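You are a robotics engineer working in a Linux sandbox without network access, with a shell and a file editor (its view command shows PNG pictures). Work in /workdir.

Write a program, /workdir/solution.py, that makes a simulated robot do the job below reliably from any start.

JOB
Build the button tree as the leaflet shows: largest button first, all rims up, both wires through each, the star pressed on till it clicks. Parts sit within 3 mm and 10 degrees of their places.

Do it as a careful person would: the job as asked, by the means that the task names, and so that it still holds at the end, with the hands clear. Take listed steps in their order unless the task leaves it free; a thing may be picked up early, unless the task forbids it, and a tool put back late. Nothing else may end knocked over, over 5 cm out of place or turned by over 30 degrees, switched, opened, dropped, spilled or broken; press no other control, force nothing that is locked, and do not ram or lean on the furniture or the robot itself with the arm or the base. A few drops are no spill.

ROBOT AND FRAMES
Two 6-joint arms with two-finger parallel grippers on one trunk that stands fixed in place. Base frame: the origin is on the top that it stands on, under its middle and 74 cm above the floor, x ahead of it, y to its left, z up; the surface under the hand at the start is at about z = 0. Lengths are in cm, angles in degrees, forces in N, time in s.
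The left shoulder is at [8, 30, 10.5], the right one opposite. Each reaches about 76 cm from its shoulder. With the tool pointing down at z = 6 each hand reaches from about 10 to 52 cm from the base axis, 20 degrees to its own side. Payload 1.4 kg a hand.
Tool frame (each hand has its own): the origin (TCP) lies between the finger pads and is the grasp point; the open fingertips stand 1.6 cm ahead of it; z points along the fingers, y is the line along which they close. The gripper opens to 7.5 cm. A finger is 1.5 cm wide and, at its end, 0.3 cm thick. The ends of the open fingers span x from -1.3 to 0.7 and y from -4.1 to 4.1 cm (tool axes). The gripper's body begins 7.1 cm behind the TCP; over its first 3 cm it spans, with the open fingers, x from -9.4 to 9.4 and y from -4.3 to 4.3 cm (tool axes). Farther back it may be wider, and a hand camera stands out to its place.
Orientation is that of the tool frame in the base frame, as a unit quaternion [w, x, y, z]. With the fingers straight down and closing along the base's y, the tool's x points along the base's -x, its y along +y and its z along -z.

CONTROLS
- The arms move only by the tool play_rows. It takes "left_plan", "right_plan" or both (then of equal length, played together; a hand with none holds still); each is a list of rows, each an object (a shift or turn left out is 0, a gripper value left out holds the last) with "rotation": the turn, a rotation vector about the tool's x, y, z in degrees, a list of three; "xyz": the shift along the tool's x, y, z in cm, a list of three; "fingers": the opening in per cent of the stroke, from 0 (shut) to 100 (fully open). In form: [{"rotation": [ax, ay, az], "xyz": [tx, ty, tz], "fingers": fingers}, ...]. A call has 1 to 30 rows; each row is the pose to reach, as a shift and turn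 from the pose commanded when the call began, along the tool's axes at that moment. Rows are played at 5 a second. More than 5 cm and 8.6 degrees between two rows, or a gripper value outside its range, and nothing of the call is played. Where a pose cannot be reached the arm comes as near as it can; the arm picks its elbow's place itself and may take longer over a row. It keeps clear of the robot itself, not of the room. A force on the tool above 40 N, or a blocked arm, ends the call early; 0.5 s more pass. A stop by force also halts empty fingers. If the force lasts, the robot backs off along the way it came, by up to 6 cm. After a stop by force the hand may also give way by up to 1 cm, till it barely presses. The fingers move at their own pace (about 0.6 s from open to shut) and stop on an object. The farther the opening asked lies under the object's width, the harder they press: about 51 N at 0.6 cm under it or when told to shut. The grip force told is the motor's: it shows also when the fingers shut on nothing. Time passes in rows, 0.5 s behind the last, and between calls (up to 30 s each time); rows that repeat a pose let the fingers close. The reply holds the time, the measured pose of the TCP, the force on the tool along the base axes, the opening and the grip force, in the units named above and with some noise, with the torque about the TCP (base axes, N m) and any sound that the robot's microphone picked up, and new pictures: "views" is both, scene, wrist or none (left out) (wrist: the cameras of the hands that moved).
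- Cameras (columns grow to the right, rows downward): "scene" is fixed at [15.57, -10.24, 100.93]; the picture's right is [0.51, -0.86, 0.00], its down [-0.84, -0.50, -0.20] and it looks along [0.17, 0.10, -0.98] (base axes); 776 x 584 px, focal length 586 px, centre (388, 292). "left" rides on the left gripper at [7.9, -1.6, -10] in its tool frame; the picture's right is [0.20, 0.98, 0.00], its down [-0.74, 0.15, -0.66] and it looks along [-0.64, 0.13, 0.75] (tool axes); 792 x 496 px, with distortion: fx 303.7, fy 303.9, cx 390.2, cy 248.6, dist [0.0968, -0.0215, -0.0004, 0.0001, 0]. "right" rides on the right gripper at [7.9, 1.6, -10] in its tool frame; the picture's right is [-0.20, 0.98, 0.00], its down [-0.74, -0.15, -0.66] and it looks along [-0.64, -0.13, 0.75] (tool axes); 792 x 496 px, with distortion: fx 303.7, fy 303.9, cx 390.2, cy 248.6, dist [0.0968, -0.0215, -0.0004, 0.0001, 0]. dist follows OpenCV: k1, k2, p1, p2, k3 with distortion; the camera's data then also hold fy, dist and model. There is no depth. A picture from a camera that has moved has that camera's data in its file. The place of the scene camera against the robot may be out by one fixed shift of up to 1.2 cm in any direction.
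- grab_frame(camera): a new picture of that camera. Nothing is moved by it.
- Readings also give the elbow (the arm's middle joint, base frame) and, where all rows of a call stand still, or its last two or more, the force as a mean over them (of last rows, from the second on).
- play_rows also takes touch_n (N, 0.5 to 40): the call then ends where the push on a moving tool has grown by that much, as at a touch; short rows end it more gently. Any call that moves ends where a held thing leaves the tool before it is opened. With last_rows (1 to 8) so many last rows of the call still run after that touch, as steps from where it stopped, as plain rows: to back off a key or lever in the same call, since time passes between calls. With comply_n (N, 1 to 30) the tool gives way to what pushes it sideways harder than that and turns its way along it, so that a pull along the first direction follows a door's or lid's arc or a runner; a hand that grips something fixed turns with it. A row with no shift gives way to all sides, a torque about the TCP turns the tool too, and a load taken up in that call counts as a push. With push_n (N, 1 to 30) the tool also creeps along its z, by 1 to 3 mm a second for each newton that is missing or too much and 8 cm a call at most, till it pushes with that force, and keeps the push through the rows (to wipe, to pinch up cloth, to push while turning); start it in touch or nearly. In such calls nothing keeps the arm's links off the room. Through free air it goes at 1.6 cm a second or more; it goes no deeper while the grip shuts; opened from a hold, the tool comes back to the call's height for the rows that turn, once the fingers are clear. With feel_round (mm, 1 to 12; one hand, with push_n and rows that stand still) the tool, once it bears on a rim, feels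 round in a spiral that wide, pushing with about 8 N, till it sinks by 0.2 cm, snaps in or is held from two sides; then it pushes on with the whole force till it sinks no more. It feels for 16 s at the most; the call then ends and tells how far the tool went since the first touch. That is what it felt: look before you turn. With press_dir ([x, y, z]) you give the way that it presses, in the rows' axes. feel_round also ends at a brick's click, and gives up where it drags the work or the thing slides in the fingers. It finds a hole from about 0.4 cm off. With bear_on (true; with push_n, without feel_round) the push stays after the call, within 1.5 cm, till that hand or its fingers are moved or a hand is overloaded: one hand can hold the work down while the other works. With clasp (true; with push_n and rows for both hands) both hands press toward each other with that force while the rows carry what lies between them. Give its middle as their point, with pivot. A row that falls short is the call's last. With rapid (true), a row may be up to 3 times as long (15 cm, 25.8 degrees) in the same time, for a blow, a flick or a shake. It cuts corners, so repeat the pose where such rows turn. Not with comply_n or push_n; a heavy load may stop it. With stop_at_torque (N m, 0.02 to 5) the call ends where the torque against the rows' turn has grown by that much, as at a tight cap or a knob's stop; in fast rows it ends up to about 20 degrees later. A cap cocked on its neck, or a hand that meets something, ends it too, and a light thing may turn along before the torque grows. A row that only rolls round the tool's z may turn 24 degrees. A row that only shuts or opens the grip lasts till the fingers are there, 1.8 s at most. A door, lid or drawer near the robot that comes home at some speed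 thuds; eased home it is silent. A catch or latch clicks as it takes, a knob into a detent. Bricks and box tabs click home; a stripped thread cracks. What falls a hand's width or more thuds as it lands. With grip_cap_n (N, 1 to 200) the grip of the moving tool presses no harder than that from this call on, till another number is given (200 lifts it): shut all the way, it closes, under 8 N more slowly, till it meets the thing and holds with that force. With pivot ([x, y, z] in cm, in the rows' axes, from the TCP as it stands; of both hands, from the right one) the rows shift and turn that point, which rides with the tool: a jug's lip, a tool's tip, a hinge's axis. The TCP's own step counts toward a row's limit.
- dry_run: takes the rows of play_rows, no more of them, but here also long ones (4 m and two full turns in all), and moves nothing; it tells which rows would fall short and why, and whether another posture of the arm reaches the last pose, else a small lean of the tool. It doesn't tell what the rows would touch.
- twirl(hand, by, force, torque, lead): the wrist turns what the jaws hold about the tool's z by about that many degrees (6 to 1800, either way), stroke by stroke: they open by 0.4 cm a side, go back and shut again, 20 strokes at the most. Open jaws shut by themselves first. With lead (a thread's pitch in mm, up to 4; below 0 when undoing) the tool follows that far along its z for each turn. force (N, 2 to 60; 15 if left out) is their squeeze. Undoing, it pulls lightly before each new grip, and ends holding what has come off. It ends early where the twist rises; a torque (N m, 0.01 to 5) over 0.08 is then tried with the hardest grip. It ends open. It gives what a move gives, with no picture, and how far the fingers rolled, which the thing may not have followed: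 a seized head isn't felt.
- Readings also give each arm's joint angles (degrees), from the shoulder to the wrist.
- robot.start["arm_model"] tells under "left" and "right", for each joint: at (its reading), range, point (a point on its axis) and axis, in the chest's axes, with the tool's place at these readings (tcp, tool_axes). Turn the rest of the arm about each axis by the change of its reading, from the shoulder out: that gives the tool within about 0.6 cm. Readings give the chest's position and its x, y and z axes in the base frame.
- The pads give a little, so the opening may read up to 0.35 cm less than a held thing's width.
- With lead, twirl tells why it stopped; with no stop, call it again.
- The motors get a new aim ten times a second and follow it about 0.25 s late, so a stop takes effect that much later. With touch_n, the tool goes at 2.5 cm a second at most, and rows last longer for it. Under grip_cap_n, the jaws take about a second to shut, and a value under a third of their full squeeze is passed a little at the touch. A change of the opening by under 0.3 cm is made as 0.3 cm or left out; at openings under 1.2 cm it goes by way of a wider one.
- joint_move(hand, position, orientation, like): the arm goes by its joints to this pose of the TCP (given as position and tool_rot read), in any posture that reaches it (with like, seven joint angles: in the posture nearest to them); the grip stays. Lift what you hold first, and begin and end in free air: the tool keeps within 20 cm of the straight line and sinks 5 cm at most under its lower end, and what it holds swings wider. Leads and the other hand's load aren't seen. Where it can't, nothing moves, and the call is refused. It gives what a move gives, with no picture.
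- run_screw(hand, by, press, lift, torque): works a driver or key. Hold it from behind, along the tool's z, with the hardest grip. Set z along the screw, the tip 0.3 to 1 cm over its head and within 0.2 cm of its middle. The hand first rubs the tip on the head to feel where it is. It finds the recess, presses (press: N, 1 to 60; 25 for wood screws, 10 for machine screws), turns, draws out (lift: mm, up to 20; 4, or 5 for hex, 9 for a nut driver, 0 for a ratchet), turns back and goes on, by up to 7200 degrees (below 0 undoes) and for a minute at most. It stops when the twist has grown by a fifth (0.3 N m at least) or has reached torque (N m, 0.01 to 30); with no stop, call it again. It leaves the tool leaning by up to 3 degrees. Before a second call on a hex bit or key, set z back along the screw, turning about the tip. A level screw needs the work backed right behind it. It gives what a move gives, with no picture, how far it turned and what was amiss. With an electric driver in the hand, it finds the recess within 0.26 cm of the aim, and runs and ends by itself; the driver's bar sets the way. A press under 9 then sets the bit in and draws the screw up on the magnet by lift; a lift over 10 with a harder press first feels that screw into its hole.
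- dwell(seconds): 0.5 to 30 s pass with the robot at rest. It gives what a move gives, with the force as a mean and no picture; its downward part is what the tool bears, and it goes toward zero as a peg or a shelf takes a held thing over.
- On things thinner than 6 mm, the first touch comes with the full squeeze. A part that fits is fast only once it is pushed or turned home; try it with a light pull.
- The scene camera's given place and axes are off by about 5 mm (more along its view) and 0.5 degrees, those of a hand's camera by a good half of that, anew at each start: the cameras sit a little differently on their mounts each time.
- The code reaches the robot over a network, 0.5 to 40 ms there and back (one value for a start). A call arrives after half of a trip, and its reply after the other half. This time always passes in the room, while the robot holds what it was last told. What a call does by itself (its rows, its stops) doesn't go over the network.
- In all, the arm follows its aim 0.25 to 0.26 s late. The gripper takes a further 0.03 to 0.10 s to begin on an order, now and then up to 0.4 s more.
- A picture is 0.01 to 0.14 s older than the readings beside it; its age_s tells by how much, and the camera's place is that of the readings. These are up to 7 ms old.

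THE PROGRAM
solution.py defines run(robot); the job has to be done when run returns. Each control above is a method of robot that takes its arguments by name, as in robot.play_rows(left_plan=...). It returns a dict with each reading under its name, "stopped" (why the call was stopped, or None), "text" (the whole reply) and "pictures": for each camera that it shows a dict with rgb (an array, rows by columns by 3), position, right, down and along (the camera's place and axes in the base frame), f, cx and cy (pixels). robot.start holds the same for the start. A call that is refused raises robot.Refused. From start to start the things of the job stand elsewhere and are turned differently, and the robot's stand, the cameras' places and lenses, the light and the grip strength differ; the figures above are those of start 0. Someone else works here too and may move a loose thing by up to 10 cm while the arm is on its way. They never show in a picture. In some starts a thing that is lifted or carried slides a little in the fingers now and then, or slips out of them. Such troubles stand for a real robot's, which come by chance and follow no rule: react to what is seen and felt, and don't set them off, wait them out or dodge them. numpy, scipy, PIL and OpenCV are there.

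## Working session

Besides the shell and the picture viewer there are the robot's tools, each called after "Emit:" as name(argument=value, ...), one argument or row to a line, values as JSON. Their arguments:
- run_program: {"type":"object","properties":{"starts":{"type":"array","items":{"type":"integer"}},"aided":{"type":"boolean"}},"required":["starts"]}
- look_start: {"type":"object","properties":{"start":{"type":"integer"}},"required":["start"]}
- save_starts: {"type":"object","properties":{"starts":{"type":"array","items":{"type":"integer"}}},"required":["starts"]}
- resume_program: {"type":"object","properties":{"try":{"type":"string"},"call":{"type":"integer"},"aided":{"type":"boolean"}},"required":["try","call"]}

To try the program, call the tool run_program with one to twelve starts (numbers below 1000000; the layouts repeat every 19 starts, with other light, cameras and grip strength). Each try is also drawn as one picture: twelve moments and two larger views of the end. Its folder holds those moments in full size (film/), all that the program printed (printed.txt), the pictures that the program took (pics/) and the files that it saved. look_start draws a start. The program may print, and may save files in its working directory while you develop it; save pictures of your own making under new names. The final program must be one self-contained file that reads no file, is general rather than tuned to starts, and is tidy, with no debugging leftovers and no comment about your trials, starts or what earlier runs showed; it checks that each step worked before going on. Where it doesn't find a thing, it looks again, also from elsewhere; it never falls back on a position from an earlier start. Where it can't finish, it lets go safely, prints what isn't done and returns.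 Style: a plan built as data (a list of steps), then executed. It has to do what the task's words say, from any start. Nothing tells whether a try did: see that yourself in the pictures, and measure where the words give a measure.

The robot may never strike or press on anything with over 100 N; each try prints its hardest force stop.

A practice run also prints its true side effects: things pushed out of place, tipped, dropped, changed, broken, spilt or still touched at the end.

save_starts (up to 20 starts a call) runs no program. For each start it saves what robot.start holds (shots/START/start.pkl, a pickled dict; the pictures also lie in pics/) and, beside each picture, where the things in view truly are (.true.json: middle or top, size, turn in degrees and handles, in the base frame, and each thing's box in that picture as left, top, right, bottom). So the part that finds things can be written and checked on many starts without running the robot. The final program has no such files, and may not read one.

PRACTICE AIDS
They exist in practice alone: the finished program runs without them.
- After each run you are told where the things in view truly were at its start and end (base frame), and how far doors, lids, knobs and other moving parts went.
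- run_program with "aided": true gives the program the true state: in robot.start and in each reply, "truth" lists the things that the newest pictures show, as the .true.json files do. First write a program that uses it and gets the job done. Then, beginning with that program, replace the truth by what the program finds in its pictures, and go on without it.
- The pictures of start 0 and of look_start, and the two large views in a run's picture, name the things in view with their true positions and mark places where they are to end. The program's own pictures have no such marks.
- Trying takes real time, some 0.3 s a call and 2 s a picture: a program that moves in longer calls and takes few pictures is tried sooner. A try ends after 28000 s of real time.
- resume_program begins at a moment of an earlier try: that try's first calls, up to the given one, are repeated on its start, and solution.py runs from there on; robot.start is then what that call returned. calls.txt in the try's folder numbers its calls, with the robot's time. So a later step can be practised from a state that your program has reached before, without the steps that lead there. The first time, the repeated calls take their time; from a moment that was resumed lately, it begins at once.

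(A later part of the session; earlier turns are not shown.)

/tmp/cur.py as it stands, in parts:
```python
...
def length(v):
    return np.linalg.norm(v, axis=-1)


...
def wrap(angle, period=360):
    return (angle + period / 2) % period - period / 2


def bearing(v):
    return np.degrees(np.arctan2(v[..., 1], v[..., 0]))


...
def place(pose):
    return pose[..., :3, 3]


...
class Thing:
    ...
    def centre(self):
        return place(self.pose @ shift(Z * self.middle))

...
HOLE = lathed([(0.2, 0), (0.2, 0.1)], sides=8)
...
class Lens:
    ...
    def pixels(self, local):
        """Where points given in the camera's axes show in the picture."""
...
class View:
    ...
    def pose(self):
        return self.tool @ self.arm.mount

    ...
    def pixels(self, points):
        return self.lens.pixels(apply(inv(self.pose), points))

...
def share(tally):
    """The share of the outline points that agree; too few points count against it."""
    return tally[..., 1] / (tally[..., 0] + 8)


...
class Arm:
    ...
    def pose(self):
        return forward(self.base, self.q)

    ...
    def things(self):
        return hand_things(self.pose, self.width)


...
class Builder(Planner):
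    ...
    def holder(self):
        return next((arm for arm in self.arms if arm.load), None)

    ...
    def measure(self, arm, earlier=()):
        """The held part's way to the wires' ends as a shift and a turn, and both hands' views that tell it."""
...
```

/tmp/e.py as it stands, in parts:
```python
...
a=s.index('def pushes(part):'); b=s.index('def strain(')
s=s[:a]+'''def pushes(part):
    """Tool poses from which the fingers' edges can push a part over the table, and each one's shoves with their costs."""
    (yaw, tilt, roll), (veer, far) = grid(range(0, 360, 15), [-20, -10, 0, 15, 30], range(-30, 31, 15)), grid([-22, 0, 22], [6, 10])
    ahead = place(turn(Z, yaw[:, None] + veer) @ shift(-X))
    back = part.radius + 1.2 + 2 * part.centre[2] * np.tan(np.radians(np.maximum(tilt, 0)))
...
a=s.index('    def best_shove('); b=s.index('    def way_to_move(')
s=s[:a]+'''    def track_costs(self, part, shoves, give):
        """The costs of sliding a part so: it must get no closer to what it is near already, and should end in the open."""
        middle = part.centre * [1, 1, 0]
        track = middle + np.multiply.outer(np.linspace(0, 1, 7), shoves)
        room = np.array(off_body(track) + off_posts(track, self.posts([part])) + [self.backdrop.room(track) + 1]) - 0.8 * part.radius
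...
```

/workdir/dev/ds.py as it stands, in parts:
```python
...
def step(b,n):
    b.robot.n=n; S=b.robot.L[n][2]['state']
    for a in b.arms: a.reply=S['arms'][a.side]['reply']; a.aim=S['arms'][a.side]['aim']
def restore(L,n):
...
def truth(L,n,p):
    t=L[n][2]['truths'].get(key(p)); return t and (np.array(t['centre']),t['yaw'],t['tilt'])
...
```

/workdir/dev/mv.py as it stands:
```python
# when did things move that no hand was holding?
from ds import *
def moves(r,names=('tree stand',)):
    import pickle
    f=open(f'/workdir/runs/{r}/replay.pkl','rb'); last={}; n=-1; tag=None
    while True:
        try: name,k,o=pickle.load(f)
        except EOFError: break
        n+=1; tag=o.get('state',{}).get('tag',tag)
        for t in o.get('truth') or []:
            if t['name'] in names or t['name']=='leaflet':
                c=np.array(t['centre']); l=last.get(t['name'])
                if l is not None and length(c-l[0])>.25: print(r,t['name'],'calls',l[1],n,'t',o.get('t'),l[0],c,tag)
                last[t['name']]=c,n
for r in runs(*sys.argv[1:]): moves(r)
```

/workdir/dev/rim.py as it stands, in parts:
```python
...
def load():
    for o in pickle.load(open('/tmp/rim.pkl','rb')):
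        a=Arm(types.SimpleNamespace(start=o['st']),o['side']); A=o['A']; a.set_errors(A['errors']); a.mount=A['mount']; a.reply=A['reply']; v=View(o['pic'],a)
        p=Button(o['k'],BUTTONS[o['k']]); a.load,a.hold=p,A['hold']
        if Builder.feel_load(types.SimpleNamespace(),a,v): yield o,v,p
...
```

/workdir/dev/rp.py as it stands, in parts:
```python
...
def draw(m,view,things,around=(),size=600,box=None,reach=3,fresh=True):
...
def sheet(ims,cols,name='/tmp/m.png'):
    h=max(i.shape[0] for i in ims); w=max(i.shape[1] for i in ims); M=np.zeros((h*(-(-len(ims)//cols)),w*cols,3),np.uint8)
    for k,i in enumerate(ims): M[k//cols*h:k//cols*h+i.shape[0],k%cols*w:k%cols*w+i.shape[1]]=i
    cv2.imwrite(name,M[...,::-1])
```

Emit:
run_program(
  starts=[310,313,314,316,317,318,319,320,321,322],
  aided=true,
)

```text
start 310: the program ran to its end; ended at 1852 s after 1026 calls; force stops 0; side effects: none; picture: runs/031_start310/film.png
truly, at the start (base frame, cm): tree stand middle [31.1, 4.5, 6.4], turned -50.0 degrees; coat button middle [35.9, -12.5, 0.4], turned -19.0 degrees; coat button middle [14.7, 19.6, 0.4], turned 105.0 degrees; coat button middle [43.0, 30.1, 0.4], turned 161.0 degrees; coat button middle [26.8, -9.4, 0.4], turned -170.0 degrees; coat button middle [36.0, 28.7, 0.4], turned 4.0 degrees; coat button middle [45.9, -1.3, 0.4], turned -20.0 degrees; coat button middle [34.5, 16.0, 0.4], turned -73.0 degrees; tree star middle [15.7, -2.4, 0.9], turned -159.0 degrees; stock box middle [66.5, -27.5, 4.1], turned -90.0 degrees; stock box middle [66.5, 44.5, 4.1], turned -90.0 degrees; leaflet middle [61.5, 5.9, 13.3], turned -92.0 degrees; stock box middle [66.5, -47.5, 4.1], turned -90.0 degrees
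truly, at the end (base frame, cm): tree stand middle [31.1, 4.6, 6.4], turned -50.0 degrees; coat button middle [31.1, 4.6, 6.6], turned -50.0 degrees; coat button middle [31.1, 4.6, 7.4], turned -53.0 degrees; coat button middle [31.1, 4.5, 8.2], turned 130.0 degrees; coat button middle [31.1, 4.6, 9.0], turned 130.0 degrees; coat button middle [31.1, 4.6, 9.8], turned -51.0 degrees; coat button middle [31.1, 4.3, 13.0], turned -36.0 degrees; coat button middle [34.5, 16.0, 0.4], turned -73.0 degrees; tree star middle [15.7, -2.4, 0.9], turned -159.0 degrees; stock box middle [66.5, -27.5, 4.1], turned -90.0 degrees; stock box middle [66.5, 44.5, 4.1], turned -90.0 degrees; stock box middle [66.5, -47.5, 4.1], turned -90.0 degrees
thread the 3.2 cm button: the 3.2 cm button is not on its seat
thread the 3.2 cm button: the 3.2 cm button lies where no hand can take it
thread the 3.2 cm button: the 3.2 cm button lies where no hand can take it
thread the 3.2 cm button: the 3.2 cm button lies where no hand can take it
thread the 3.2 cm button: the 3.2 cm button lies where no hand can take it
thread the 3.2 cm button: the 3.2 cm button lies where no hand can take it
thread the 3.2 cm button: the 3.2 cm button is not to be seen
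thread the 3.2 cm button: the 3.2 cm button lies where no hand can take it
thread the 3.2 cm button: the 3.2 cm button lies where no hand can take it
thread the 3.2 cm button: the 3.2 cm button lies where no hand can take it
Not done: thread the 3.2 cm button; thread the 2.6 cm button; press the star on; move the hands clear

start 313: the program ran to its end; ended at 629 s after 549 calls; force stops 0; side effects: none; picture: runs/031_start313/film.png
truly, at the start (base frame, cm): tree stand middle [37.2, 8.2, 6.4], turned -121.0 degrees; coat button middle [35.5, -18.6, 0.4], turned 132.0 degrees; coat button middle [25.9, 2.8, 0.4], turned -176.0 degrees; coat button middle [42.3, 25.2, 0.4], turned 158.0 degrees; coat button middle [20.3, -13.8, 0.4], turned -101.0 degrees; coat button middle [21.5, 20.9, 0.4], turned 143.0 degrees; coat button middle [35.2, -5.4, 0.4], turned -31.0 degrees; coat button middle [48.5, 9.3, 0.4], turned -79.0 degrees; tree star middle [10.7, -16.3, 0.9], turned -84.0 degrees; stock box middle [66.5, -32.5, 4.1], turned -90.0 degrees; stock box middle [66.5, 39.5, 4.1], turned -90.0 degrees; leaflet middle [65.7, 4.3, 13.3], turned -96.0 degrees; stock box middle [66.5, -52.5, 4.1], turned -90.0 degrees
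truly, at the end (base frame, cm): tree stand middle [40.0, 15.0, 6.4], turned -118.0 degrees; coat button middle [39.9, 15.0, 6.6], turned -118.0 degrees; coat button middle [39.9, 15.0, 7.4], turned -118.0 degrees; coat button middle [40.0, 15.0, 8.2], turned -117.0 degrees; coat button middle [39.9, 15.0, 9.0], turned -118.0 degrees; coat button middle [40.0, 15.0, 9.8], turned -117.0 degrees; coat button middle [40.0, 15.0, 10.6], turned 62.0 degrees; coat button middle [40.0, 15.0, 11.4], turned -119.0 degrees; tree star middle [40.0, 15.0, 14.1], turned 61.0 degrees; stock box middle [66.5, -32.5, 4.1], turned -90.0 degrees; cottage roof middle [24.0, 74.5, 4.5], turned -90.0 degrees; stock box middle [66.5, 39.5, 4.1], turned -90.0 degrees
thread the 5.8 cm button: the stand is not where it was
press the star on: the star and the wires do not show clearly
The button tree is built.

start 314: the program ran to its end; ended at 1392 s after 1694 calls; force stops 0; side effects: none; picture: runs/031_start314/film.png
truly, at the start (base frame, cm): tree stand middle [23.6, 7.7, 6.4], turned 3.0 degrees; coat button middle [40.8, -5.4, 0.4], turned -148.0 degrees; coat button middle [29.9, 21.2, 0.4], turned 171.0 degrees; coat button middle [39.8, 37.3, 0.4], turned 12.0 degrees; coat button middle [23.6, -5.5, 0.4], turned 11.0 degrees; coat button middle [21.6, 24.6, 0.4], turned -106.0 degrees; coat button middle [40.9, 9.1, 0.4], turned -74.0 degrees; coat button middle [33.0, 7.8, 0.4], turned -41.0 degrees; tree star middle [16.8, -13.4, 0.9], turned -148.0 degrees; stock box middle [66.5, -27.5, 4.1], turned -90.0 degrees; stock box middle [66.5, 44.5, 4.1], turned -90.0 degrees; leaflet middle [60.8, 5.0, 13.3], turned -79.0 degrees; stock box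 middle [66.5, -47.5, 4.1], turned -90.0 degrees
truly, at the end (base frame, cm): tree stand middle [23.6, 7.7, 6.4], turned 3.0 degrees; coat button middle [23.7, 7.7, 6.6], turned -176.0 degrees; coat button middle [23.6, 7.7, 7.4], turned -176.0 degrees; coat button middle [23.7, 7.7, 8.2], turned 5.0 degrees; coat button middle [23.6, 7.7, 9.0], turned 4.0 degrees; coat button middle [23.6, 7.7, 9.8], turned -177.0 degrees; coat button middle [23.6, 7.7, 10.6], turned 1.0 degrees; coat button middle [23.7, 7.7, 11.4], turned 3.0 degrees; tree star middle [19.5, -5.0, 2.2], turned 110.0 degrees; stock box middle [66.5, -27.5, 4.1], turned -90.0 degrees; stock box middle [66.5, 44.5, 4.1], turned -90.0 degrees; stock box middle [66.5, -47.5, 4.1], turned -90.0 degrees
press the star on: the star does not go onto the wires
press the star on: the star does not go onto the wires
press the star on: the star does not go onto the wires
press the star on: the star does not go onto the wires
press the star on: the star does not go onto the wires
press the star on: the star does not go onto the wires
press the star on: the star does not go onto the wires
press the star on: the star does not go onto the wires
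press the star on: the star does not go onto the wires
press the star on: the star does not go onto the wires
Not done: press the star on; move the hands clear

start 316: the program ran to its end; ended at 563 s after 494 calls; force stops 0; side effects: none; picture: runs/031_start316/film.png
truly, at the start (base frame, cm): tree stand middle [18.1, 5.0, 6.4], turned -16.0 degrees; coat button middle [32.0, -24.4, 0.4], turned 61.0 degrees; coat button middle [30.4, 14.3, 0.4], turned 38.0 degrees; coat button middle [36.9, 37.5, 0.4], turned 57.0 degrees; coat button middle [21.5, -4.9, 0.4], turned -2.0 degrees; coat button middle [27.4, 24.0, 0.4], turned -30.0 degrees; coat button middle [31.7, 0.0, 0.4], turned 48.0 degrees; coat button middle [38.0, 22.8, 0.4], turned -156.0 degrees; tree star middle [15.4, -7.9, 0.9], turned -1.0 degrees; stock box middle [61.5, -27.5, 4.1], turned -90.0 degrees; leaflet middle [56.2, 8.7, 13.3], turned -88.0 degrees; stock box middle [61.5, 44.5, 4.1], turned -90.0 degrees; stock box middle [61.5, -47.5, 4.1], turned -90.0 degrees
truly, at the end (base frame, cm): tree stand middle [18.1, 5.0, 6.4], turned -16.0 degrees; coat button middle [18.1, 5.1, 6.6], turned 164.0 degrees; coat button middle [18.1, 5.1, 7.4], turned -16.0 degrees; coat button middle [18.1, 5.1, 8.2], turned -16.0 degrees; coat button middle [18.1, 5.1, 9.0], turned -17.0 degrees; coat button middle [18.2, 5.0, 9.8], turned -16.0 degrees; coat button middle [18.0, 5.1, 10.6], turned -17.0 degrees; coat button middle [18.0, 5.1, 11.4], turned 165.0 degrees; tree star middle [18.1, 5.0, 14.1], turned -14.0 degrees; stock box middle [61.5, 44.5, 4.1], turned -90.0 degrees; stock box middle [61.5, -27.5, 4.1], turned -90.0 degrees; leaflet middle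 [56.2, 8.7, 13.3], turned -88.0 degrees; stock box middle [61.5, -47.5, 4.1], turned -90.0 degrees
press the star on: the star does not stay in sight
The button tree is built.

start 317: the program ran to its end; ended at 531 s after 501 calls; force stops 0; side effects: none; picture: runs/031_start317/film.png
truly, at the start (base frame, cm): tree stand middle [39.8, 2.2, 6.4], turned -79.0 degrees; coat button middle [47.1, -26.0, 0.4], turned -135.0 degrees; coat button middle [31.4, 14.9, 0.4], turned -72.0 degrees; coat button middle [45.8, 28.2, 0.4], turned -7.0 degrees; coat button middle [31.2, -14.5, 0.4], turned -83.0 degrees; coat button middle [18.8, 16.7, 0.4], turned 138.0 degrees; coat button middle [29.3, -5.2, 0.4], turned -89.0 degrees; coat button middle [46.2, 21.7, 0.4], turned 13.0 degrees; tree star middle [18.8, -22.0, 0.9], turned 145.0 degrees; stock box middle [66.5, -32.5, 4.1], turned -90.0 degrees; stock box middle [66.5, 39.5, 4.1], turned -90.0 degrees; leaflet middle [63.9, 4.2, 13.3], turned -89.0 degrees; stock box middle [66.5, -52.5, 4.1], turned -90.0 degrees
truly, at the end (base frame, cm): tree stand middle [39.8, 2.2, 6.4], turned -79.0 degrees; coat button middle [39.8, 2.2, 6.6], turned -78.0 degrees; coat button middle [39.7, 2.2, 7.4], turned -78.0 degrees; coat button middle [39.8, 2.1, 8.2], turned -81.0 degrees; coat button middle [39.8, 2.2, 9.0], turned -79.0 degrees; coat button middle [39.8, 2.2, 9.8], turned 102.0 degrees; coat button middle [39.7, 2.2, 10.6], turned -79.0 degrees; coat button middle [39.8, 2.2, 11.4], turned -82.0 degrees; tree star middle [39.8, 2.2, 14.1], turned 102.0 degrees; stock box middle [66.5, -32.5, 4.1], turned -90.0 degrees; stock box middle [66.5, 39.5, 4.1], turned -90.0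 degrees
The button tree is built.

start 318: the program ran to its end; ended at 562 s after 508 calls; force stops 0; side effects: none; picture: runs/031_start318/film.png
truly, at the start (base frame, cm): tree stand middle [29.1, 6.6, 6.4], turned 95.0 degrees; coat button middle [35.3, -11.8, 0.4], turned 54.0 degrees; coat button middle [8.5, 13.7, 0.4], turned 6.0 degrees; coat button middle [37.1, 25.2, 0.4], turned 41.0 degrees; coat button middle [17.1, -2.9, 0.4], turned -93.0 degrees; coat button middle [28.7, 30.4, 0.4], turned 160.0 degrees; coat button middle [25.2, -3.9, 0.4], turned -168.0 degrees; coat button middle [39.5, 4.9, 0.4], turned -172.0 degrees; tree star middle [12.1, -10.4, 0.9], turned -120.0 degrees; stock box middle [61.5, -27.5, 4.1], turned -90.0 degrees; leaflet middle [56.6, 7.7, 13.3], turned -99.0 degrees; stock box middle [61.5, 44.5, 4.1], turned -90.0 degrees; stock box middle [61.5, -47.5, 4.1], turned -90.0 degrees
truly, at the end (base frame, cm): tree stand middle [29.1, 6.6, 6.4], turned 96.0 degrees; coat button middle [29.1, 6.7, 6.6], turned 95.0 degrees; coat button middle [29.1, 6.6, 7.4], turned -88.0 degrees; coat button middle [29.0, 6.7, 8.2], turned 96.0 degrees; coat button middle [29.1, 6.6, 9.0], turned -85.0 degrees; coat button middle [29.1, 6.6, 9.8], turned 94.0 degrees; coat button middle [29.1, 6.6, 10.6], turned -85.0 degrees; coat button middle [29.1, 6.6, 11.4], turned -85.0 degrees; tree star middle [29.1, 6.6, 14.1], turned 96.0 degrees; stock box middle [61.5, -27.5, 4.1], turned -90.0 degrees; stock box middle [61.5, 44.5, 4.1], turned -90.0 degrees; stock box middle [61.5, -47.5, 4.1], turned -90.0 degrees; leaflet middle [56.6, 7.7, 13.3], turned -99.0 degrees
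press the star on: the stand is not where it was
The button tree is built.

start 319: the program ran to its end; ended at 600 s after 569 calls; force stops 0; side effects: none; picture: runs/031_start319/film.png
truly, at the start (base frame, cm): tree stand middle [16.8, 6.7, 6.4], turned -38.0 degrees; coat button middle [41.2, -15.4, 0.4], turned -163.0 degrees; coat button middle [32.4, 20.5, 0.4], turned -90.0 degrees; coat button middle [37.5, 29.7, 0.4], turned -10.0 degrees; coat button middle [17.1, -11.4, 0.4], turned 110.0 degrees; coat button middle [21.1, 24.5, 0.4], turned -128.0 degrees; coat button middle [29.1, -3.8, 0.4], turned -61.0 degrees; coat button middle [39.7, -3.1, 0.4], turned 112.0 degrees; tree star middle [29.3, -28.2, 0.9], turned -5.0 degrees; stock box middle [66.5, -32.5, 4.1], turned -90.0 degrees; stock box middle [66.5, 39.5, 4.1], turned -90.0 degrees; stock box middle [66.5, -52.5, 4.1], turned -90.0 degrees; leaflet middle [64.4, 1.2, 13.3], turned -83.0 degrees
truly, at the end (base frame, cm): tree stand middle [16.8, 6.7, 6.4], turned -38.0 degrees; coat button middle [16.8, 6.6, 6.6], turned -36.0 degrees; coat button middle [16.7, 6.7, 7.4], turned 143.0 degrees; coat button middle [16.8, 6.7, 8.2], turned -37.0 degrees; coat button middle [16.8, 6.8, 9.0], turned 142.0 degrees; coat button middle [16.8, 6.7, 9.8], turned 142.0 degrees; coat button middle [16.8, 6.7, 10.6], turned -36.0 degrees; coat button middle [16.8, 6.7, 11.4], turned 146.0 degrees; tree star middle [16.8, 6.7, 14.1], turned 144.0 degrees; stock box middle [66.5, -32.5, 4.1], turned -90.0 degrees; cottage roof middle [24.0, 74.5, 4.5], turned -90.0 degrees; stock box middle [66.5, 39.5, 4.1], turned -90.0 degrees
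thread the 2.6 cm button: the 2.6 cm button is not on its seat
The button tree is built.

start 320: the program ran to its end; ended at 579 s after 568 calls; force stops 0; side effects: none; picture: runs/031_start320/film.png
truly, at the start (base frame, cm): tree stand middle [40.8, 4.6, 6.4], turned -179.0 degrees; coat button middle [37.2, -30.2, 0.4], turned 64.0 degrees; coat button middle [21.3, 1.4, 0.4], turned 149.0 degrees; coat button middle [42.6, 23.9, 0.4], turned 44.0 degrees; coat button middle [21.6, -12.5, 0.4], turned -130.0 degrees; coat button middle [14.7, 14.6, 0.4], turned -113.0 degrees; coat button middle [30.7, -12.0, 0.4], turned 134.0 degrees; coat button middle [28.4, 3.8, 0.4], turned -65.0 degrees; tree star middle [28.8, -28.1, 0.9], turned -162.0 degrees; stock box middle [61.5, 34.5, 4.1], turned -90.0 degrees; stock box middle [61.5, -37.5, 4.1], turned -90.0 degrees; leaflet middle [59.2, -3.8, 13.3], turned -86.0 degrees; stock box middle [61.5, -57.5, 4.1], turned -90.0 degrees
truly, at the end (base frame, cm): tree stand middle [40.8, 4.7, 6.4], turned -179.0 degrees; coat button middle [40.8, 4.6, 6.6], turned -179.0 degrees; coat button middle [40.8, 4.6, 7.4], turned -178.0 degrees; coat button middle [40.9, 4.7, 8.2], turned 3.0 degrees; coat button middle [40.9, 4.7, 9.0], turned -179.0 degrees; coat button middle [40.9, 4.7, 9.8], turned 2.0 degrees; coat button middle [40.9, 4.7, 10.6], turned -179.0 degrees; coat button middle [40.9, 4.7, 11.4], turned 2.0 degrees; tree star middle [40.8, 4.7, 14.1], turned -179.0 degrees; stock box middle [61.5, 34.5, 4.1], turned -90.0 degrees; stock box middle [61.5, -37.5, 4.1], turned -90.0 degrees
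The button tree is built.

start 321: the program ran to its end; ended at 545 s after 507 calls; force stops 0; side effects: none; picture: runs/031_start321/film.png
truly, at the start (base frame, cm): tree stand middle [35.5, 4.4, 6.4], turned 97.0 degrees; coat button middle [26.1, -15.5, 0.4], turned 125.0 degrees; coat button middle [21.9, 14.6, 0.4], turned -40.0 degrees; coat button middle [38.2, 30.7, 0.4], turned 146.0 degrees; coat button middle [23.6, 0.1, 0.4], turned -139.0 degrees; coat button middle [28.2, 25.0, 0.4], turned -83.0 degrees; coat button middle [35.3, -13.1, 0.4], turned -114.0 degrees; coat button middle [35.3, 22.3, 0.4], turned -138.0 degrees; tree star middle [13.0, -10.4, 0.9], turned 65.0 degrees; stock box middle [61.5, -27.5, 4.1], turned -90.0 degrees; leaflet middle [57.7, 12.3, 13.3], turned -88.0 degrees; stock box middle [61.5, 44.5, 4.1], turned -90.0 degrees; stock box middle [61.5, -47.5, 4.1], turned -90.0 degrees
truly, at the end (base frame, cm): tree stand middle [35.5, 4.4, 6.4], turned 97.0 degrees; coat button middle [35.5, 4.4, 6.6], turned 97.0 degrees; coat button middle [35.5, 4.4, 7.4], turned -83.0 degrees; coat button middle [35.5, 4.4, 8.2], turned 97.0 degrees; coat button middle [35.5, 4.4, 9.0], turned -83.0 degrees; coat button middle [35.4, 4.4, 9.8], turned -83.0 degrees; coat button middle [35.5, 4.4, 10.6], turned -83.0 degrees; coat button middle [35.4, 4.4, 11.4], turned -84.0 degrees; tree star middle [35.5, 4.4, 14.1], turned 97.0 degrees; stock box middle [61.5, -27.5, 4.1], turned -90.0 degrees; stock box middle [61.5, -47.5, 4.1], turned -90.0 degrees; stock box middle [61.5, 44.5, 4.1], turned -90.0 degrees; leaflet middle [57.7, 12.3, 13.3], turned -88.0 degrees
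thread the 5.3 cm button: the 5.3 cm button is not before the fingers
The button tree is built.

start 322: the program ran to its end; ended at 554 s after 530 calls; force stops 0; side effects: none; picture: runs/031_start322/film.png
truly, at the start (base frame, cm): tree stand middle [30.5, 3.1, 6.4], turned 165.0 degrees; coat button middle [12.5, 12.0, 0.4], turned 149.0 degrees; coat button middle [37.7, 22.4, 0.4], turned -154.0 degrees; coat button middle [19.0, -5.1, 0.4], turned 116.0 degrees; coat button middle [18.3, 22.8, 0.4], turned -159.0 degrees; coat button middle [27.4, -12.3, 0.4], turned 18.0 degrees; coat button middle [29.3, 12.6, 0.4], turned -124.0 degrees; tree star middle [19.5, -14.3, 0.9], turned 171.0 degrees; stock box middle [56.5, -27.5, 4.1], turned -90.0 degrees; stock box middle [56.5, 44.5, 4.1], turned -90.0 degrees; stock box middle [56.5, -47.5, 4.1], turned -90.0 degrees; leaflet middle [55.8, 3.9, 13.3], turned -93.0 degrees
truly, at the end (base frame, cm): tree stand middle [30.5, 3.1, 6.4], turned 165.0 degrees; coat button middle [30.5, 3.1, 6.6], turned -14.0 degrees; coat button middle [30.5, 3.0, 7.4], turned -15.0 degrees; coat button middle [30.5, 3.1, 8.2], turned 168.0 degrees; coat button middle [30.5, 3.1, 9.0], turned 166.0 degrees; coat button middle [30.5, 3.1, 9.8], turned 166.0 degrees; coat button middle [30.5, 3.2, 10.6], turned -14.0 degrees; coat button middle [30.5, 3.2, 11.4], turned 166.0 degrees; tree star middle [30.5, 3.1, 14.1], turned 166.0 degrees; stock box middle [56.5, -27.5, 4.1], turned -90.0 degrees; stock box middle [56.5, -47.5, 4.1], turned -90.0 degrees; stock box middle [56.5, 44.5, 4.1], turned -90.0 degrees; leaflet middle [55.8, 3.9, 13.3], turned -93.0 degrees
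The button tree is built.
```

```bash
cd /workdir/runs; awk '/close_in star/{f=1} f' 031_start314/say.txt | cut -c1-200 | head -64
```

```text
[458s #406-416 cpu0.2] close_in star right w 4.2 at [ 17.55 -14.48   2.18] tilt 10 q [ 60. -13.  50.  50.   9. -64.] star: e[-0.03  0.18] z1.37 yaw e1 F [-0.2  0.9 -0.2]
[460s #418-418 cpu0.4] pin_stand stand: e[0.14 0.14] z-0.00 yaw e-23 n5
[460s #419-419 cpu0.0] feel_load True seen 0.83 hold [ 0.58 -0.    0.53] w 2.32 tilt 101.8 star: e[0.1  0.09] z5.82 yaw e-0 truth (array([ 16.7, -13.2,   5.2]), -147.0, 103)
[460s #419-419 cpu0.7] meeting [   4.81   44.94    4.73    0.59 1200.    748.  ]
[465s #421-421 cpu0.0] feel_load True seen 0.77 hold [0.53 0.01 0.48] w 2.32 tilt 48.5 star: e[0.45 0.16] z11.96 yaw e-4 truth (array([41.4,  7.3, 13.3]), 164.0, 42)
[477s #424-435 cpu0.4] close_in star left w 2.5 at [41.58  8.81 14.33] tilt 56 q [-15.   9.  17.  25. -42. -12.] star: e[0.17 0.07] z12.12 yaw e-2 F [-1.6 -0.1  0.4]
[481s #419-438 cpu1.3] hand_over 
[481s #438-438 cpu0.4] pin_stand stand: e[0.15 0.13] z-0.00 yaw e-24 n5
[481s #439-439 cpu0.0] feel_load True seen 0.72 hold [0.59 0.02 3.66] w 0.76 tilt 44.0 star: e[ 0.44 -0.56] z11.47 yaw e-2 truth (array([41.5,  7.4, 13.3]), 161.0, 44)
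[490s #439-445 cpu0.6] approach 
   #447 way [ 0.4  -0.05 -2.05] spin [-0.9  1.8 -0.4] sh [0.84 0.69 0.79 0.65] true way [ 0.5 -0.1] z 17.2 yaw 24 tilt 2 F [-1.3  1.1 -1. ] 
   #454 way [-0.17 -0.07 -0.84] spin [-0.3  0.7 -0.9] sh [0.86 0.69 0.75 0.75] true way [-0.1 -0.1] z 16.0 yaw 23 tilt 0 F [ 1.3 -0.4  0.6] 
   #459 way [-0.04 -0.02 -0.35] spin [-0.1  0.9 -0.7] sh [0.83 0.7  0.72 0.74] true way [ 0.  -0.1] z 15.5 yaw 24 tilt 1 F [-1.1  1.7 -1.1] 
   #461 true way [0.1 0.1] z 15.3 yaw 24 tilt 0 F [ 1.2 -2.   0.9] 
   #462 true way [0.1 0. ] z 15.1 yaw 24 tilt 1 F [ 1.2 -0.7  2. ] 
   #463 true way [0.1 0. ] z 15.1 yaw 24 tilt 0 F [ 0.5 -1.   7.2] 
   #465 way [0.07 0.05 0.08] spin [-0.4  1.5 -0.4] sh [0.84 0.71 0.77 0.74] true way [0.1 0. ] z 15.1 yaw 24 tilt 0 F [ 0.5 -1.   7.2] 
   #468 way [-0.13  0.43 -0.89] spin [ 0.2  1.6 -0.3] sh [0.84 0.68 0.73 0.72] true way [-0.1  0.3] z 16.0 yaw 24 tilt 1 F [-1.2  1.8 -1.9] 
   #475 way [-0.12  0.05 -0.23] spin [ 0.1  0.1 -0.5] sh [0.85 0.7  0.72 0.77] true way [-0.2  0. ] z 15.4 yaw 24 tilt 1 F [-0.9  1.2 -1.4] 
   #477 true way [-0.1 -0.1] z 15.1 yaw 24 tilt 1 F [-0.2  0.9 -0.7] 
   #478 true way [-0.1 -0.1] z 15.1 yaw 24 tilt 1 F [-0.4  0.6  6.8] 
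   #480 way [-0.12 -0.06  0.09] spin [-0.9 -0.3 -0.5] sh [0.83 0.71 0.74 0.74] true way [-0.1 -0.1] z 15.1 yaw 24 tilt 1 F [-0.4  0.6  6.8] 
   #483 way [-0.53  0.52 -0.86] spin [ 0.1  0.1 -0.5] sh [0.84 0.68 0.73 0.73] true way [-0.5  0.4] z 16.0 yaw 24 tilt 1 F [-1.5  0.8 -0.5] 
   #490 way [ 0.1  -0.16 -0.2 ] spin [-0.8 -0.8 -0.2] sh [0.84 0.71 0.71 0.75] true way [ 0.  -0.2] z 15.4 yaw 24 tilt 2 F [ 0.5 -0.1  0.5] 
   #497 way [ 0.16  0.03 -0.2 ] spin [-0.5 -0.8  0.2] sh [0.84 0.71 0.73 0.74] true way [0.1 0. ] z 15.4 yaw 24 tilt 2 F [-1.4  1.2 -0.3] 
   #498 true way [0.1 0. ] z 15.3 yaw 24 tilt 2 F [ 1.1 -1.4  0.2] 
   #499 true way [0.1 0. ] z 15.1 yaw 24 tilt 2 F [-0.5 -2.1  4. ] 
   #500 true way [0.1 0. ] z 15.1 yaw 24 tilt 2 F [-0.4  0.4 12.4] 
   #502 way [0.18 0.01 0.05] spin [-0.6 -0.5  0.4] sh [0.83 0.72 0.74 0.74] true way [0.1 0. ] z 15.1 yaw 24 tilt 2 F [-0.4  0.4 12.4] 
   #505 way [-0.12  0.42 -0.65] spin [ 0.3 -0.6  0.9] sh [0.85 0.69 0.73 0.74] true way [-0.1  0.3] z 15.8 yaw 24 tilt 1 F [-1.1  1.3 -1.4] 
   #511 way [-0.33  0.04 -0.31] spin [-0.7 -1.1  0.6] sh [0.86 0.7  0.71 0.73] true way [-0.4  0. ] z 15.5 yaw 24 tilt 2 F [-0.7  1.3 -1.1] 
   #512 true way [-0.4  0.1] z 15.4 yaw 24 tilt 2 F [-0.6  0.   0.5] 
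   #513 true way [-0.3  0. ] z 15.1 yaw 24 tilt 2 F [-0.1 -1.5  3.9] 
   #514 true way [-0.3  0. ] z 15.1 yaw 24 tilt 2 F [0.3 0.2 9.6] 
   #516 way [-0.29 -0.02  0.08] spin [-0.6 -0.9  0.7] sh [0.83 0.71 0.69 0.74] true way [-0.3  0. ] z 15.1 yaw 24 tilt 2 F [0.3 0.2 9.6] 
   #519 way [-0.62  0.49 -0.74] spin [-0.3 -0.3  0.9] sh [0.85 0.68 0.7  0.75] true way [-0.6  0.4] z 15.9 yaw 24 tilt 1 F [-0.6  1.6 -1.5] 
   #526 way [ 0.26 -0.08 -0.24] spin [-0.3 -1.   1.7] sh [0.81 0.72 0.73 0.74] true way [ 0.2 -0.1] z 15.4 yaw 25 tilt 2 F [ 1.3 -1.6  0.7] 
   #529 true way [ 0.3 -0.2] z 15.2 yaw 25 tilt 2 F [-0.1  1.1  0.1] 
   #530 true way [ 0.2 -0.1] z 15.2 yaw 25 tilt 2 F [-0.3 -0.3 -0.2] 
   #531 true way [ 0.2 -0.1] z 15.1 yaw 25 tilt 2 F [0.  0.3 7. ] 
   #533 way [ 0.23 -0.05  0.06] spin [-0.4 -1.   1.8] sh [0.82 0.7  0.71 0.73] true way [ 0.2 -0.1] z 15.1 yaw 25 tilt 2 F [0.  0.3 7. ] 
[544s #534] thread TROUBLE the star does not go onto the wires
[545s #534-535 cpu0.0] recover 
[545s #535-535 cpu0.5] pin_stand stand: e[0.16 0.13] z-0.00 yaw e-24 n5
[545s #536-536 cpu0.0] feel_load True seen 0.86 hold [0.55 0.02 3.72] w 0.76 tilt 3.1 star: e[0.51 0.08] z16.83 yaw e-0 truth (array([23.1,  7.8, 19.2]), 158.0, 1)
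[551s #536-540 cpu0.6] approach 
   #542 way [ 0.3   0.1  -2.14] spin [ 0.7  2.9 -0.3] sh [0.83 0.68 0.55 0.68] true way [0.4 0. ] z 17.3 yaw 23 tilt 2 F [ 0.3 -1.3  0.6] 
   #549 way [ 0.03 -0.02 -0.78] spin [-0.6 -0.4 -1.1] sh [0.84 0.7  0.7  0.64] true way [ 0.1 -0.1] z 16.0 yaw 23 tilt 1 F [ 1.3 -2.   1.3] 
   #555 way [ 0.03 -0.01 -0.35] spin [-0.4 -0.2 -1.1] sh [0.84 0.69 0.65 0.71] true way [0. 0.] z 15.5 yaw 23 tilt 1 F [-1.5  0.8  0.6] 
   #556 true way [0. 0.] z 15.4 yaw 23 tilt 1 F [ 0.5 -0.2  1.7] 
   #557 true way [0. 0.] z 15.1 yaw 23 tilt 1 F [-0.9 -2.1  2.9] 
   #558 true way [0. 0.] z 15.1 yaw 23 tilt 1 F [-0.6 -0.3  7.6] 
   #560 way [ 0.   -0.01  0.09] spin [-0.3 -0.8 -1.1] sh [0.86 0.7  0.66 0.71] true way [0. 0.] z 15.1 yaw 23 tilt 1 F [-0.6 -0.3  7.6] 
   #563 way [-0.39  0.53 -0.78] spin [ 1.1  0.3 -0.7] sh [0.8  0.68 0.72 0.71] true way [-0.3  0.4] z 16.0 yaw 23 tilt 0 F [-0.8  2.2 -2.5] 
   #569 way [-0.19 -0.06 -0.3 ] spin [-0.3 -0.6 -1. ] sh [0.85 0.7  0.69 0.72] true way [-0.1 -0.1] z 15.5 yaw 23 tilt 1 F [-0.9  1.3 -2. ] 
   #572 way [-0.2  -0.03 -0.27] spin [-0.1 -0.1 -0.9] sh [0.85 0.69 0.71 0.73] true way [-0.2 -0.1] z 15.5 yaw 23 tilt 1 F [-1.2  2.6 -1.7] 
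   #576 way [-0.15  0.02 -0.23] spin [-0.4  0.2 -0.7] sh [0.85 0.69 0.74 0.73] true way [-0.1  0. ] z 15.4 yaw 23 tilt 1 F [-1.6  0.  -0.4] 
   #578 true way [0. 0.] z 15.1 yaw 23 tilt 1 F [-2.1  1.5 -1.7] 
   #579 true way [-0.1  0.1] z 15.1 yaw 23 tilt 1 F [ 0.2 -1.4  7.5] 
   #581 way [-0.11  0.13  0.09] spin [-0.5 -0.9 -0.5] sh [0.85 0.7  0.69 0.71] true way [-0.1  0.1] z 15.1 yaw 23 tilt 1 F [ 0.2 -1.4  7.5] 
   #584 way [-0.41  0.6  -0.81] spin [ 0.8  0.2 -0.2] sh [0.85 0.66 0.75 0.72] true way [-0.3  0.5] z 16.0 yaw 23 tilt 0 F [-0.8  1.5 -2.4] 
   #591 way [ 0.03 -0.02 -0.27] spin [-0.1 -0.2 -0.4] sh [0.85 0.68 0.66 0.73] true way [ 0.1 -0.1] z 15.5 yaw 23 tilt 1 F [ 0.   1.2 -0.4] 
   #596 way [ 0.08 -0.01 -0.24] spin [ 0.1 -0.4 -0.3] sh [0.85 0.69 0.69 0.72] true way [0.1 0. ] z 15.4 yaw 23 tilt 1 F [ 1.7 -1.   1.1] 
   #597 true way [ 0.2 -0.1] z 15.2 yaw 23 tilt 2 F [ 1.1 -2.   1.5] 
```

```bash
cd /workdir/runs; awk '/close_in 3.2/{f=1} f' 031_start310/say.txt | cut -c1-200 | head -44
```

```text
[355s #316-328 cpu0.1] close_in 3.2 cm button right w 4.99 at [45.92 -1.51  1.77] tilt 25 q [ 35.  39. -14.  47.  18. -44.] 3.2 cm button: e[0.   0.35] z-0.04 yaw e1 F [1.9 1.5 5.2]
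[358s #330-330 cpu0.4] pin_stand stand: e[0.11 0.01] z-0.00 yaw e-0 n5
[358s #331-331 cpu0.0] feel_load True seen 0.84 hold [ 0.45 -0.02  1.76] w 3.04 tilt 0.7 3.2 cm button: e[0.01 0.29] z4.05 yaw e1 truth (array([46. , -1.2,  4.3]), -20.0, 0)
[369s #331-338 cpu0.6] approach 
   #340 way [ 0.2   0.23 -1.97] spin [ 1.  -0.9  2.8] sh [0.76 0.83 0.42 0.6 ] true way [0.2 0.1] z 15.2 yaw 0 tilt 1 F [-1.8 -2.4 -1.7] 
   #347 way [-0.08 -0.03 -0.81] spin [1.2 1.4 3.1] sh [0.72 0.84 0.24 0.63] true way [ 0.1 -0.1] z 14.1 yaw -2 tilt 1 F [1.2 1.6 0.2] 
   #354 way [-0.04  0.03 -0.32] spin [0.2 1.4 4.6] sh [0.55 0.85 0.31 0.64] true way [ 0.1 -0.1] z 13.6 yaw -5 tilt 3 F [-1.3 -2.1 -1.4] 
   #357 way [-0.31 -0.4  -1.31] spin [-1.8  0.3  2.4] sh [0.75 0.82 0.44 0.67] true way [-0.2 -0.4] z 14.6 yaw -5 tilt 4 F [-1.7 -2.2 -0.9] 
   #364 way [-0.13 -0.01 -0.42] spin [-0.3 -0.3 -0.8] sh [0.69 0.85 0.34 0.67] true way [ 0.  -0.1] z 13.7 yaw -7 tilt 2 F [-1.  -2.9 -1.9] 
   #371 way [-0.02  0.11 -0.2 ] spin [-0.3 -0.7 -0.2] sh [0.67 0.85 0.32 0.69] true way [0.1 0.1] z 13.5 yaw -7 tilt 2 F [1.2 2.8 1.5] 
   #376 way [ 0.13  0.15 -0.3 ] spin [-0.2 -1.  -0.3] sh [0.69 0.8  0.39 0.69] true way [0.1 0. ] z 13.6 yaw -7 tilt 2 F [-1.2 -2.3 -1.4] 
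   #382 way [-0.09 -0.12 -0.21] spin [-0.4 -0.6 -0.3] sh [0.66 0.82 0.21 0.67] true way [ 0.  -0.2] z 13.5 yaw -7 tilt 2 F [-2.  -2.4 -0.8] 
   #389 way [ 0.05  0.04 -0.24] spin [-0.2 -1.1 -0.2] sh [0.66 0.8  0.26 0.7 ] true way [ 0.1 -0.1] z 13.4 yaw -7 tilt 2 F [1.1 1.5 1.1] 
   #392 true way [ 0.  -0.2] z 13.4 yaw -7 tilt 2 F [-1.8 -2.8 -1.2] 
   #393 true way [ 0.  -0.2] z 13.3 yaw -7 tilt 2 F [-0.9 -1.8  1.1] 
   #394 true way [ 0.  -0.2] z 13.3 yaw -7 tilt 2 F [0.6 1.1 8.5] 
   #396 way [-0.09 -0.15 -0.01] spin [-0.7 -0.9 -0.1] sh [0.65 0.81 0.27 0.68] true way [ 0.  -0.2] z 13.3 yaw -7 tilt 2 F [0.6 1.1 8.5] 
   #399 way [-0.27 -0.35 -0.77] spin [0.5 0.4 2.3] sh [0.71 0.79 0.39 0.69] true way [-0.2 -0.5] z 14.0 yaw -7 tilt 2 F [-1.4 -2.1 -1.9] 
   #406 way [ 0.01 -0.12 -0.37] spin [-0.3 -1.3 -1.6] sh [0.63 0.8  0.28 0.67] true way [ 0.  -0.3] z 13.6 yaw -9 tilt 2 F [1.4 0.9 1. ] 
   #413 way [-0.18 -0.32 -0.21] spin [-0.6 -0.6 -1.5] sh [0.69 0.81 0.3  0.67] true way [-0.1 -0.4] z 13.5 yaw -10 tilt 2 F [-2.2 -1.3 -1.7] 
   #418 way [-0.09 -0.2  -0.1 ] spin [-0.8 -0.6 -1.4] sh [0.66 0.83 0.25 0.68] true way [ 0.  -0.3] z 13.4 yaw -10 tilt 2 F [0.6 2.9 1.7] 
   #425 way [-0.02 -0.04 -0.42] spin [-1.  -1.  -1.5] sh [0.68 0.84 0.24 0.65] true way [ 0.  -0.1] z 13.7 yaw -10 tilt 2 F [0.2 1.4 1.9] 
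   #432 way [-0.03 -0.02 -0.34] spin [ 0.6 -0.7 -1.1] sh [0.69 0.79 0.39 0.69] true way [ 0.  -0.2] z 13.6 yaw -10 tilt 2 F [-1.3 -2.5 -1.9] 
   #439 way [-0.21 -0.16 -0.26] spin [-0.9 -0.2 -1.5] sh [0.66 0.81 0.38 0.68] true way [-0.1 -0.3] z 13.6 yaw -10 tilt 2 F [-1.9 -2.3 -0.8] 
   #446 way [-0.42 -0.38  0.17] spin [-0.5  0.9 -1.4] sh [0.68 0.71 0.06 0.69] true way [-0.1 -0.2] z 13.4 yaw -10 tilt 2 F [1.2 2.3 0.4] 
   #449 way [-0.32 -0.29 -1.73] spin [-0.8  0.4 -1.4] sh [0.73 0.79 0.28 0.69] true way [-0.3 -0.4] z 14.9 yaw -10 tilt 3 F [-1.1 -2.5 -2. ] 
   #456 way [-0.01 -0.11 -0.84] spin [-0.2 -1.1 -0.3] sh [0.64 0.81 0.4  0.68] true way [ 0.  -0.3] z 14.1 yaw -9 tilt 2 F [-1.6 -1.9 -1.3] 
   #461 way [-0.08 -0.2  -0.29] spin [-0.5 -0.7 -0.1] sh [0.68 0.81 0.34 0.69] true way [ 0.  -0.3] z 13.6 yaw -9 tilt 2 F [-0.2 -1.6 -0.5] 
   #462 true way [ 0.  -0.3] z 13.3 yaw -9 tilt 2 F [0.4 1.3 4.3] 
   #463 true way [ 0.  -0.3] z 13.3 yaw -9 tilt 2 F [0.6 0.4 6.6] 
   #465 way [-0.5  -0.65  0.42] spin [-0.4  1.7 -0.5] sh [0.65 0.72 0.36 0.7 ] true way [ 0.  -0.3] z 13.3 yaw -9 tilt 2 F [0.6 0.4 6.6] 
   #468 way [-0.48 -0.7  -1.22] spin [-1.8  0.2 -0.3] sh [0.71 0.8  0.32 0.67] true way [-0.3 -0.7] z 14.5 yaw -9 tilt 3 F [-1.9 -3.3 -1. ] 
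   #473 way [-0.42 -0.25  0.27] spin [5.6 5.6 9.9] sh [0.65 0.75 0.3  0.68] true way [0.2 0.1] z 13.5 yaw -9 tilt 2 F [-1.2 -1.8 -1.6] 
   #476 way [-0.31 -0.12 -1.52] spin [5.3 5.3 9.7] sh [0.66 0.85 0.05 0.69] true way [0.2 0. ] z 15.1 yaw -9 tilt 2 F [-1.8 -3.2 -1.1] 
   #480 way [ 0.25  0.39 -1.07] spin [ 0.5 -3.3 -0.4] sh [0.59 0.83 0.23 0.68] true way [0.4 0.4] z 14.5 yaw -18 tilt 8 F [-1.4 -1.1 -1.3] 
   #487 way [ 0.24  0.06 -0.29] spin [ 0.5 -0.9 -0.5] sh [0.6  0.8  0.25 0.68] true way [ 0.4 -0.1] z 13.7 yaw -19 tilt 7 F [ 1.2  1.  -0.8] 
   #493 way [ 0.13  0.14 -0.32] spin [ 0.7 -0.5 -0.2] sh [0.61 0.8  0.29 0.68] true way [0.3 0. ] z 13.7 yaw -18 tilt 7 F [-0.6 -0.6 -1.6] 
   #495 true way [0.2 0. ] z 13.6 yaw -18 tilt 7 F [-0.1  1.1  0.6] 
   #496 true way [0.2 0.1] z 13.3 yaw -18 tilt 7 F [1.  1.5 1.4] 
   #497 true way [0.2 0. ] z 13.2 yaw -18 tilt 7 F [0.4 0.7 5.8] 
   #499 way [-0.17 -0.21  0.42] spin [1.1 0.4 0.3] sh [0.66 0.74 0.34 0.64] true way [0.2 0. ] z 13.2 yaw -18 tilt 7 F [0.4 0.7 5.8] 
[461s #338-499 cpu12.7] thread 
   #507 true way [0.1 0.1] z 13.2 yaw -17 tilt 10 F [ -5.3 -14.6  31.8] 
[472s #511-511 cpu0.3] is_seated False z 10.21 [0.13 0.59 0.08 0.66] truth (array([31.1,  4.3, 13. ]), -36.0, 26)
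```

```bash
cd /workdir/dev; export OMP_NUM_THREADS=1; grep pin_stand /workdir/runs/031_start314/say.txt | sed 's/.*\(#[0-9]*\)-.*stand: /\1 /' | head -24 | paste - - - ; python3 mv.py '02[3-9]*' '03*' 2>&1 | cut -c1-160 | head -20; python3 mb.py mk '031*'; ls /workdir/mb | grep 031_start310; cat > hv.py <<'E'
# holes view: python3 hv.py FILEPAT first count
from ds import *
f=glob.glob('/workdir/mb/'+sys.argv[1]+'*')[0]; k0,k1=int(sys.argv[2]),int(sys.argv[3])
L=pickle.load(open(f,'rb')); b=restore(L,1); a=b.holder(); p=a.load; views=(); ims=[]
for i,n in enumerate(range(1,len(L)-1,2)):
    if i>=k0+k1: break
    step(b,n+1); b.robot.n=n; t,st=truth(L,n+1,p),truth(L,n+1,b.stand)
    try: way,spin,views=b.measure(a,views)
    except Trouble as e: print(e); continue
    c=b.stand.centre-p.centre-(st[0]-t[0])
    print(i,'err',c[:2],'z %.2f'%(p.centre[2]-t[0][2]),'yaw %.1f'%wrap(bearing(p.pose[:3,0])-t[1],180),share(b.debug[2]).ravel(),p.dbg[0],'%.1f %.2f'%p.dbg[1:])
    if i>=k0:
        for v in views:
            px=v.pixels(p.centre[None])[0]; r=2.1*304/length(place(v.pose)-p.centre); box=np.r_[px-r,px+r].astype(int)
            im=draw(v,[p,b.stand],a.things(),box=box,size=380); sc=380/max(box[2]-box[0],box[3]-box[1])
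            if p in v.holes:
                for h in v.holes[p][HOLE][1][[0,8]]: cv2.circle(im,tuple(((h-box[:2]+.5)*sc-.5).round().astype(int).tolist()),2,(255,0,0),-1)
            ims.append(im)
sheet(ims,4)
E
python3 hv.py 031_start310_339 0 6
```

```text
#22 e[0.29 0.18] z-0.00 yaw e0 n4	#25 e[0.29 0.16] z-0.00 yaw e0 n4	#27 e[0.28 0.16] z-0.00 yaw e0 n4
#29 e[0.28 0.15] z-0.00 yaw e0 n4	#41 e[0.27 0.15] z-0.00 yaw e0 n4	#84 e[0.26 0.13] z-0.00 yaw e0 n4
#87 e[0.25 0.12] z-0.00 yaw e0 n4	#98 e[0.24 0.12] z-0.00 yaw e0 n4	#141 e[0.23 0.1 ] z-0.00 yaw e0 n4
#144 e[0.22 0.1 ] z-0.00 yaw e0 n4	#157 e[0.21 0.09] z-0.00 yaw e0 n4	#198 e[0.23 0.11] z-0.00 yaw e1 n4
#201 e[0.22 0.1 ] z-0.00 yaw e1 n4	#250 e[0.21 0.08] z-0.00 yaw e1 n4	#253 e[0.2  0.08] z-0.00 yaw e1 n4
#264 e[0.19 0.08] z-0.00 yaw e1 n4	#299 e[0.19 0.09] z-0.00 yaw e1 n4	#302 e[0.19 0.1 ] z-0.00 yaw e1 n4
#304 e[0.18 0.09] z-0.00 yaw e1 n4	#314 e[0.17 0.09] z-0.00 yaw e1 n4	#355 e[0.17 0.1 ] z-0.00 yaw e1 n4
#359 e[0.18 0.09] z-0.00 yaw e3 n5	#369 e[0.2  0.12] z-0.00 yaw e3 n5	#403 e[0.19 0.11] z-0.00 yaw e3 n4
023_start130 tree stand calls 41 42 t 94.5 [40.8  4.6  6.4] [37.4  9.8  6.4] ['inspect', 'fetch', 'carry_out']
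023_start130 tree stand calls 43 44 t 97.4 [37.4  9.8  6.4] [36.4 11.3  6.4] ['approach', 'carry_out', 'run', 'run']
024_start201 tree stand calls 1 2 t 5.8 [32.6 10.9  6.4] [27.1  4.6  6.4] None
029_start223 tree stand calls 660 661 t 1261.3 [29.1  6.6  6.4] [29.4  6.5  6.4] ['hover', 'take', 'fetch']
029_start223 tree stand calls 1229 1230 t 2884.3 [29.4  6.5  6.4] [30.4  6.9  6.4] ['hover', 'take', 'fetch']
029_start239 tree stand calls 1 2 t 6.0 [32.6 10.9  6.4] [25.3 13.3  6.4] None
030_start304 tree stand calls 33 34 t 71.4 [20.7  1.7  6.4] [28.9  0.6  6.4] ['inspect', 'fetch', 'carry_out']
030_start306 tree stand calls 1 2 t 5.9 [39.3  5.4  6.4] [43.9 11.9  6.5] None
030_start306 tree stand calls 2 3 t None [43.9 11.9  6.5] [44.3 12.5  6.4] ['view_of', 'survey', 'carry_out', 'run']
031_start313 tree stand calls 31 32 t 70.8 [37.2  8.2  6.4] [37.4  8.7  6.4] ['inspect', 'fetch', 'carry_out']
031_start313 tree stand calls 32 33 t None [37.4  8.7  6.4] [37.6  9.3  6.5] ['approach', 'carry_out', 'run', 'run']
031_start313 tree stand calls 33 34 t 76.0 [37.6  9.3  6.5] [40.  14.9  6.4] ['approach', 'carry_out', 'run', 'run']
031_start310_112_5.3.pkl
031_start310_166_4.8.pkl
031_start310_221_4.3.pkl
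031_start310_278_3.8.pkl
031_start310_339_3.2.pkl
031_start310_42_5.8.pkl
0 err [-0.01  0.13] z 0.07 yaw -2.3 [0.76 0.83 0.42 0.6 ] [0.06 0.  ] -2.0 0.15
1 err [-0.17  0.06] z 0.01 yaw -3.8 [0.72 0.84 0.24 0.63] [0.06 0.02] -3.5 0.15
2 err [-0.13  0.12] z 0.02 yaw -7.6 [0.55 0.85 0.31 0.64] [ 0.02 -0.02] -7.5 0.15
3 err [-0.11  0.02] z 0.01 yaw -5.1 [0.75 0.82 0.44 0.67] [0.02 0.02] 2.5 0.14
4 err [-0.13  0.1 ] z 0.02 yaw -3.4 [0.69 0.85 0.34 0.67] [0.04 0.02] 1.5 0.13
5 err [-0.12  0.02] z 0.00 yaw -3.6 [0.67 0.85 0.32 0.69] [0.04 0.  ] 0.0 0.14
```

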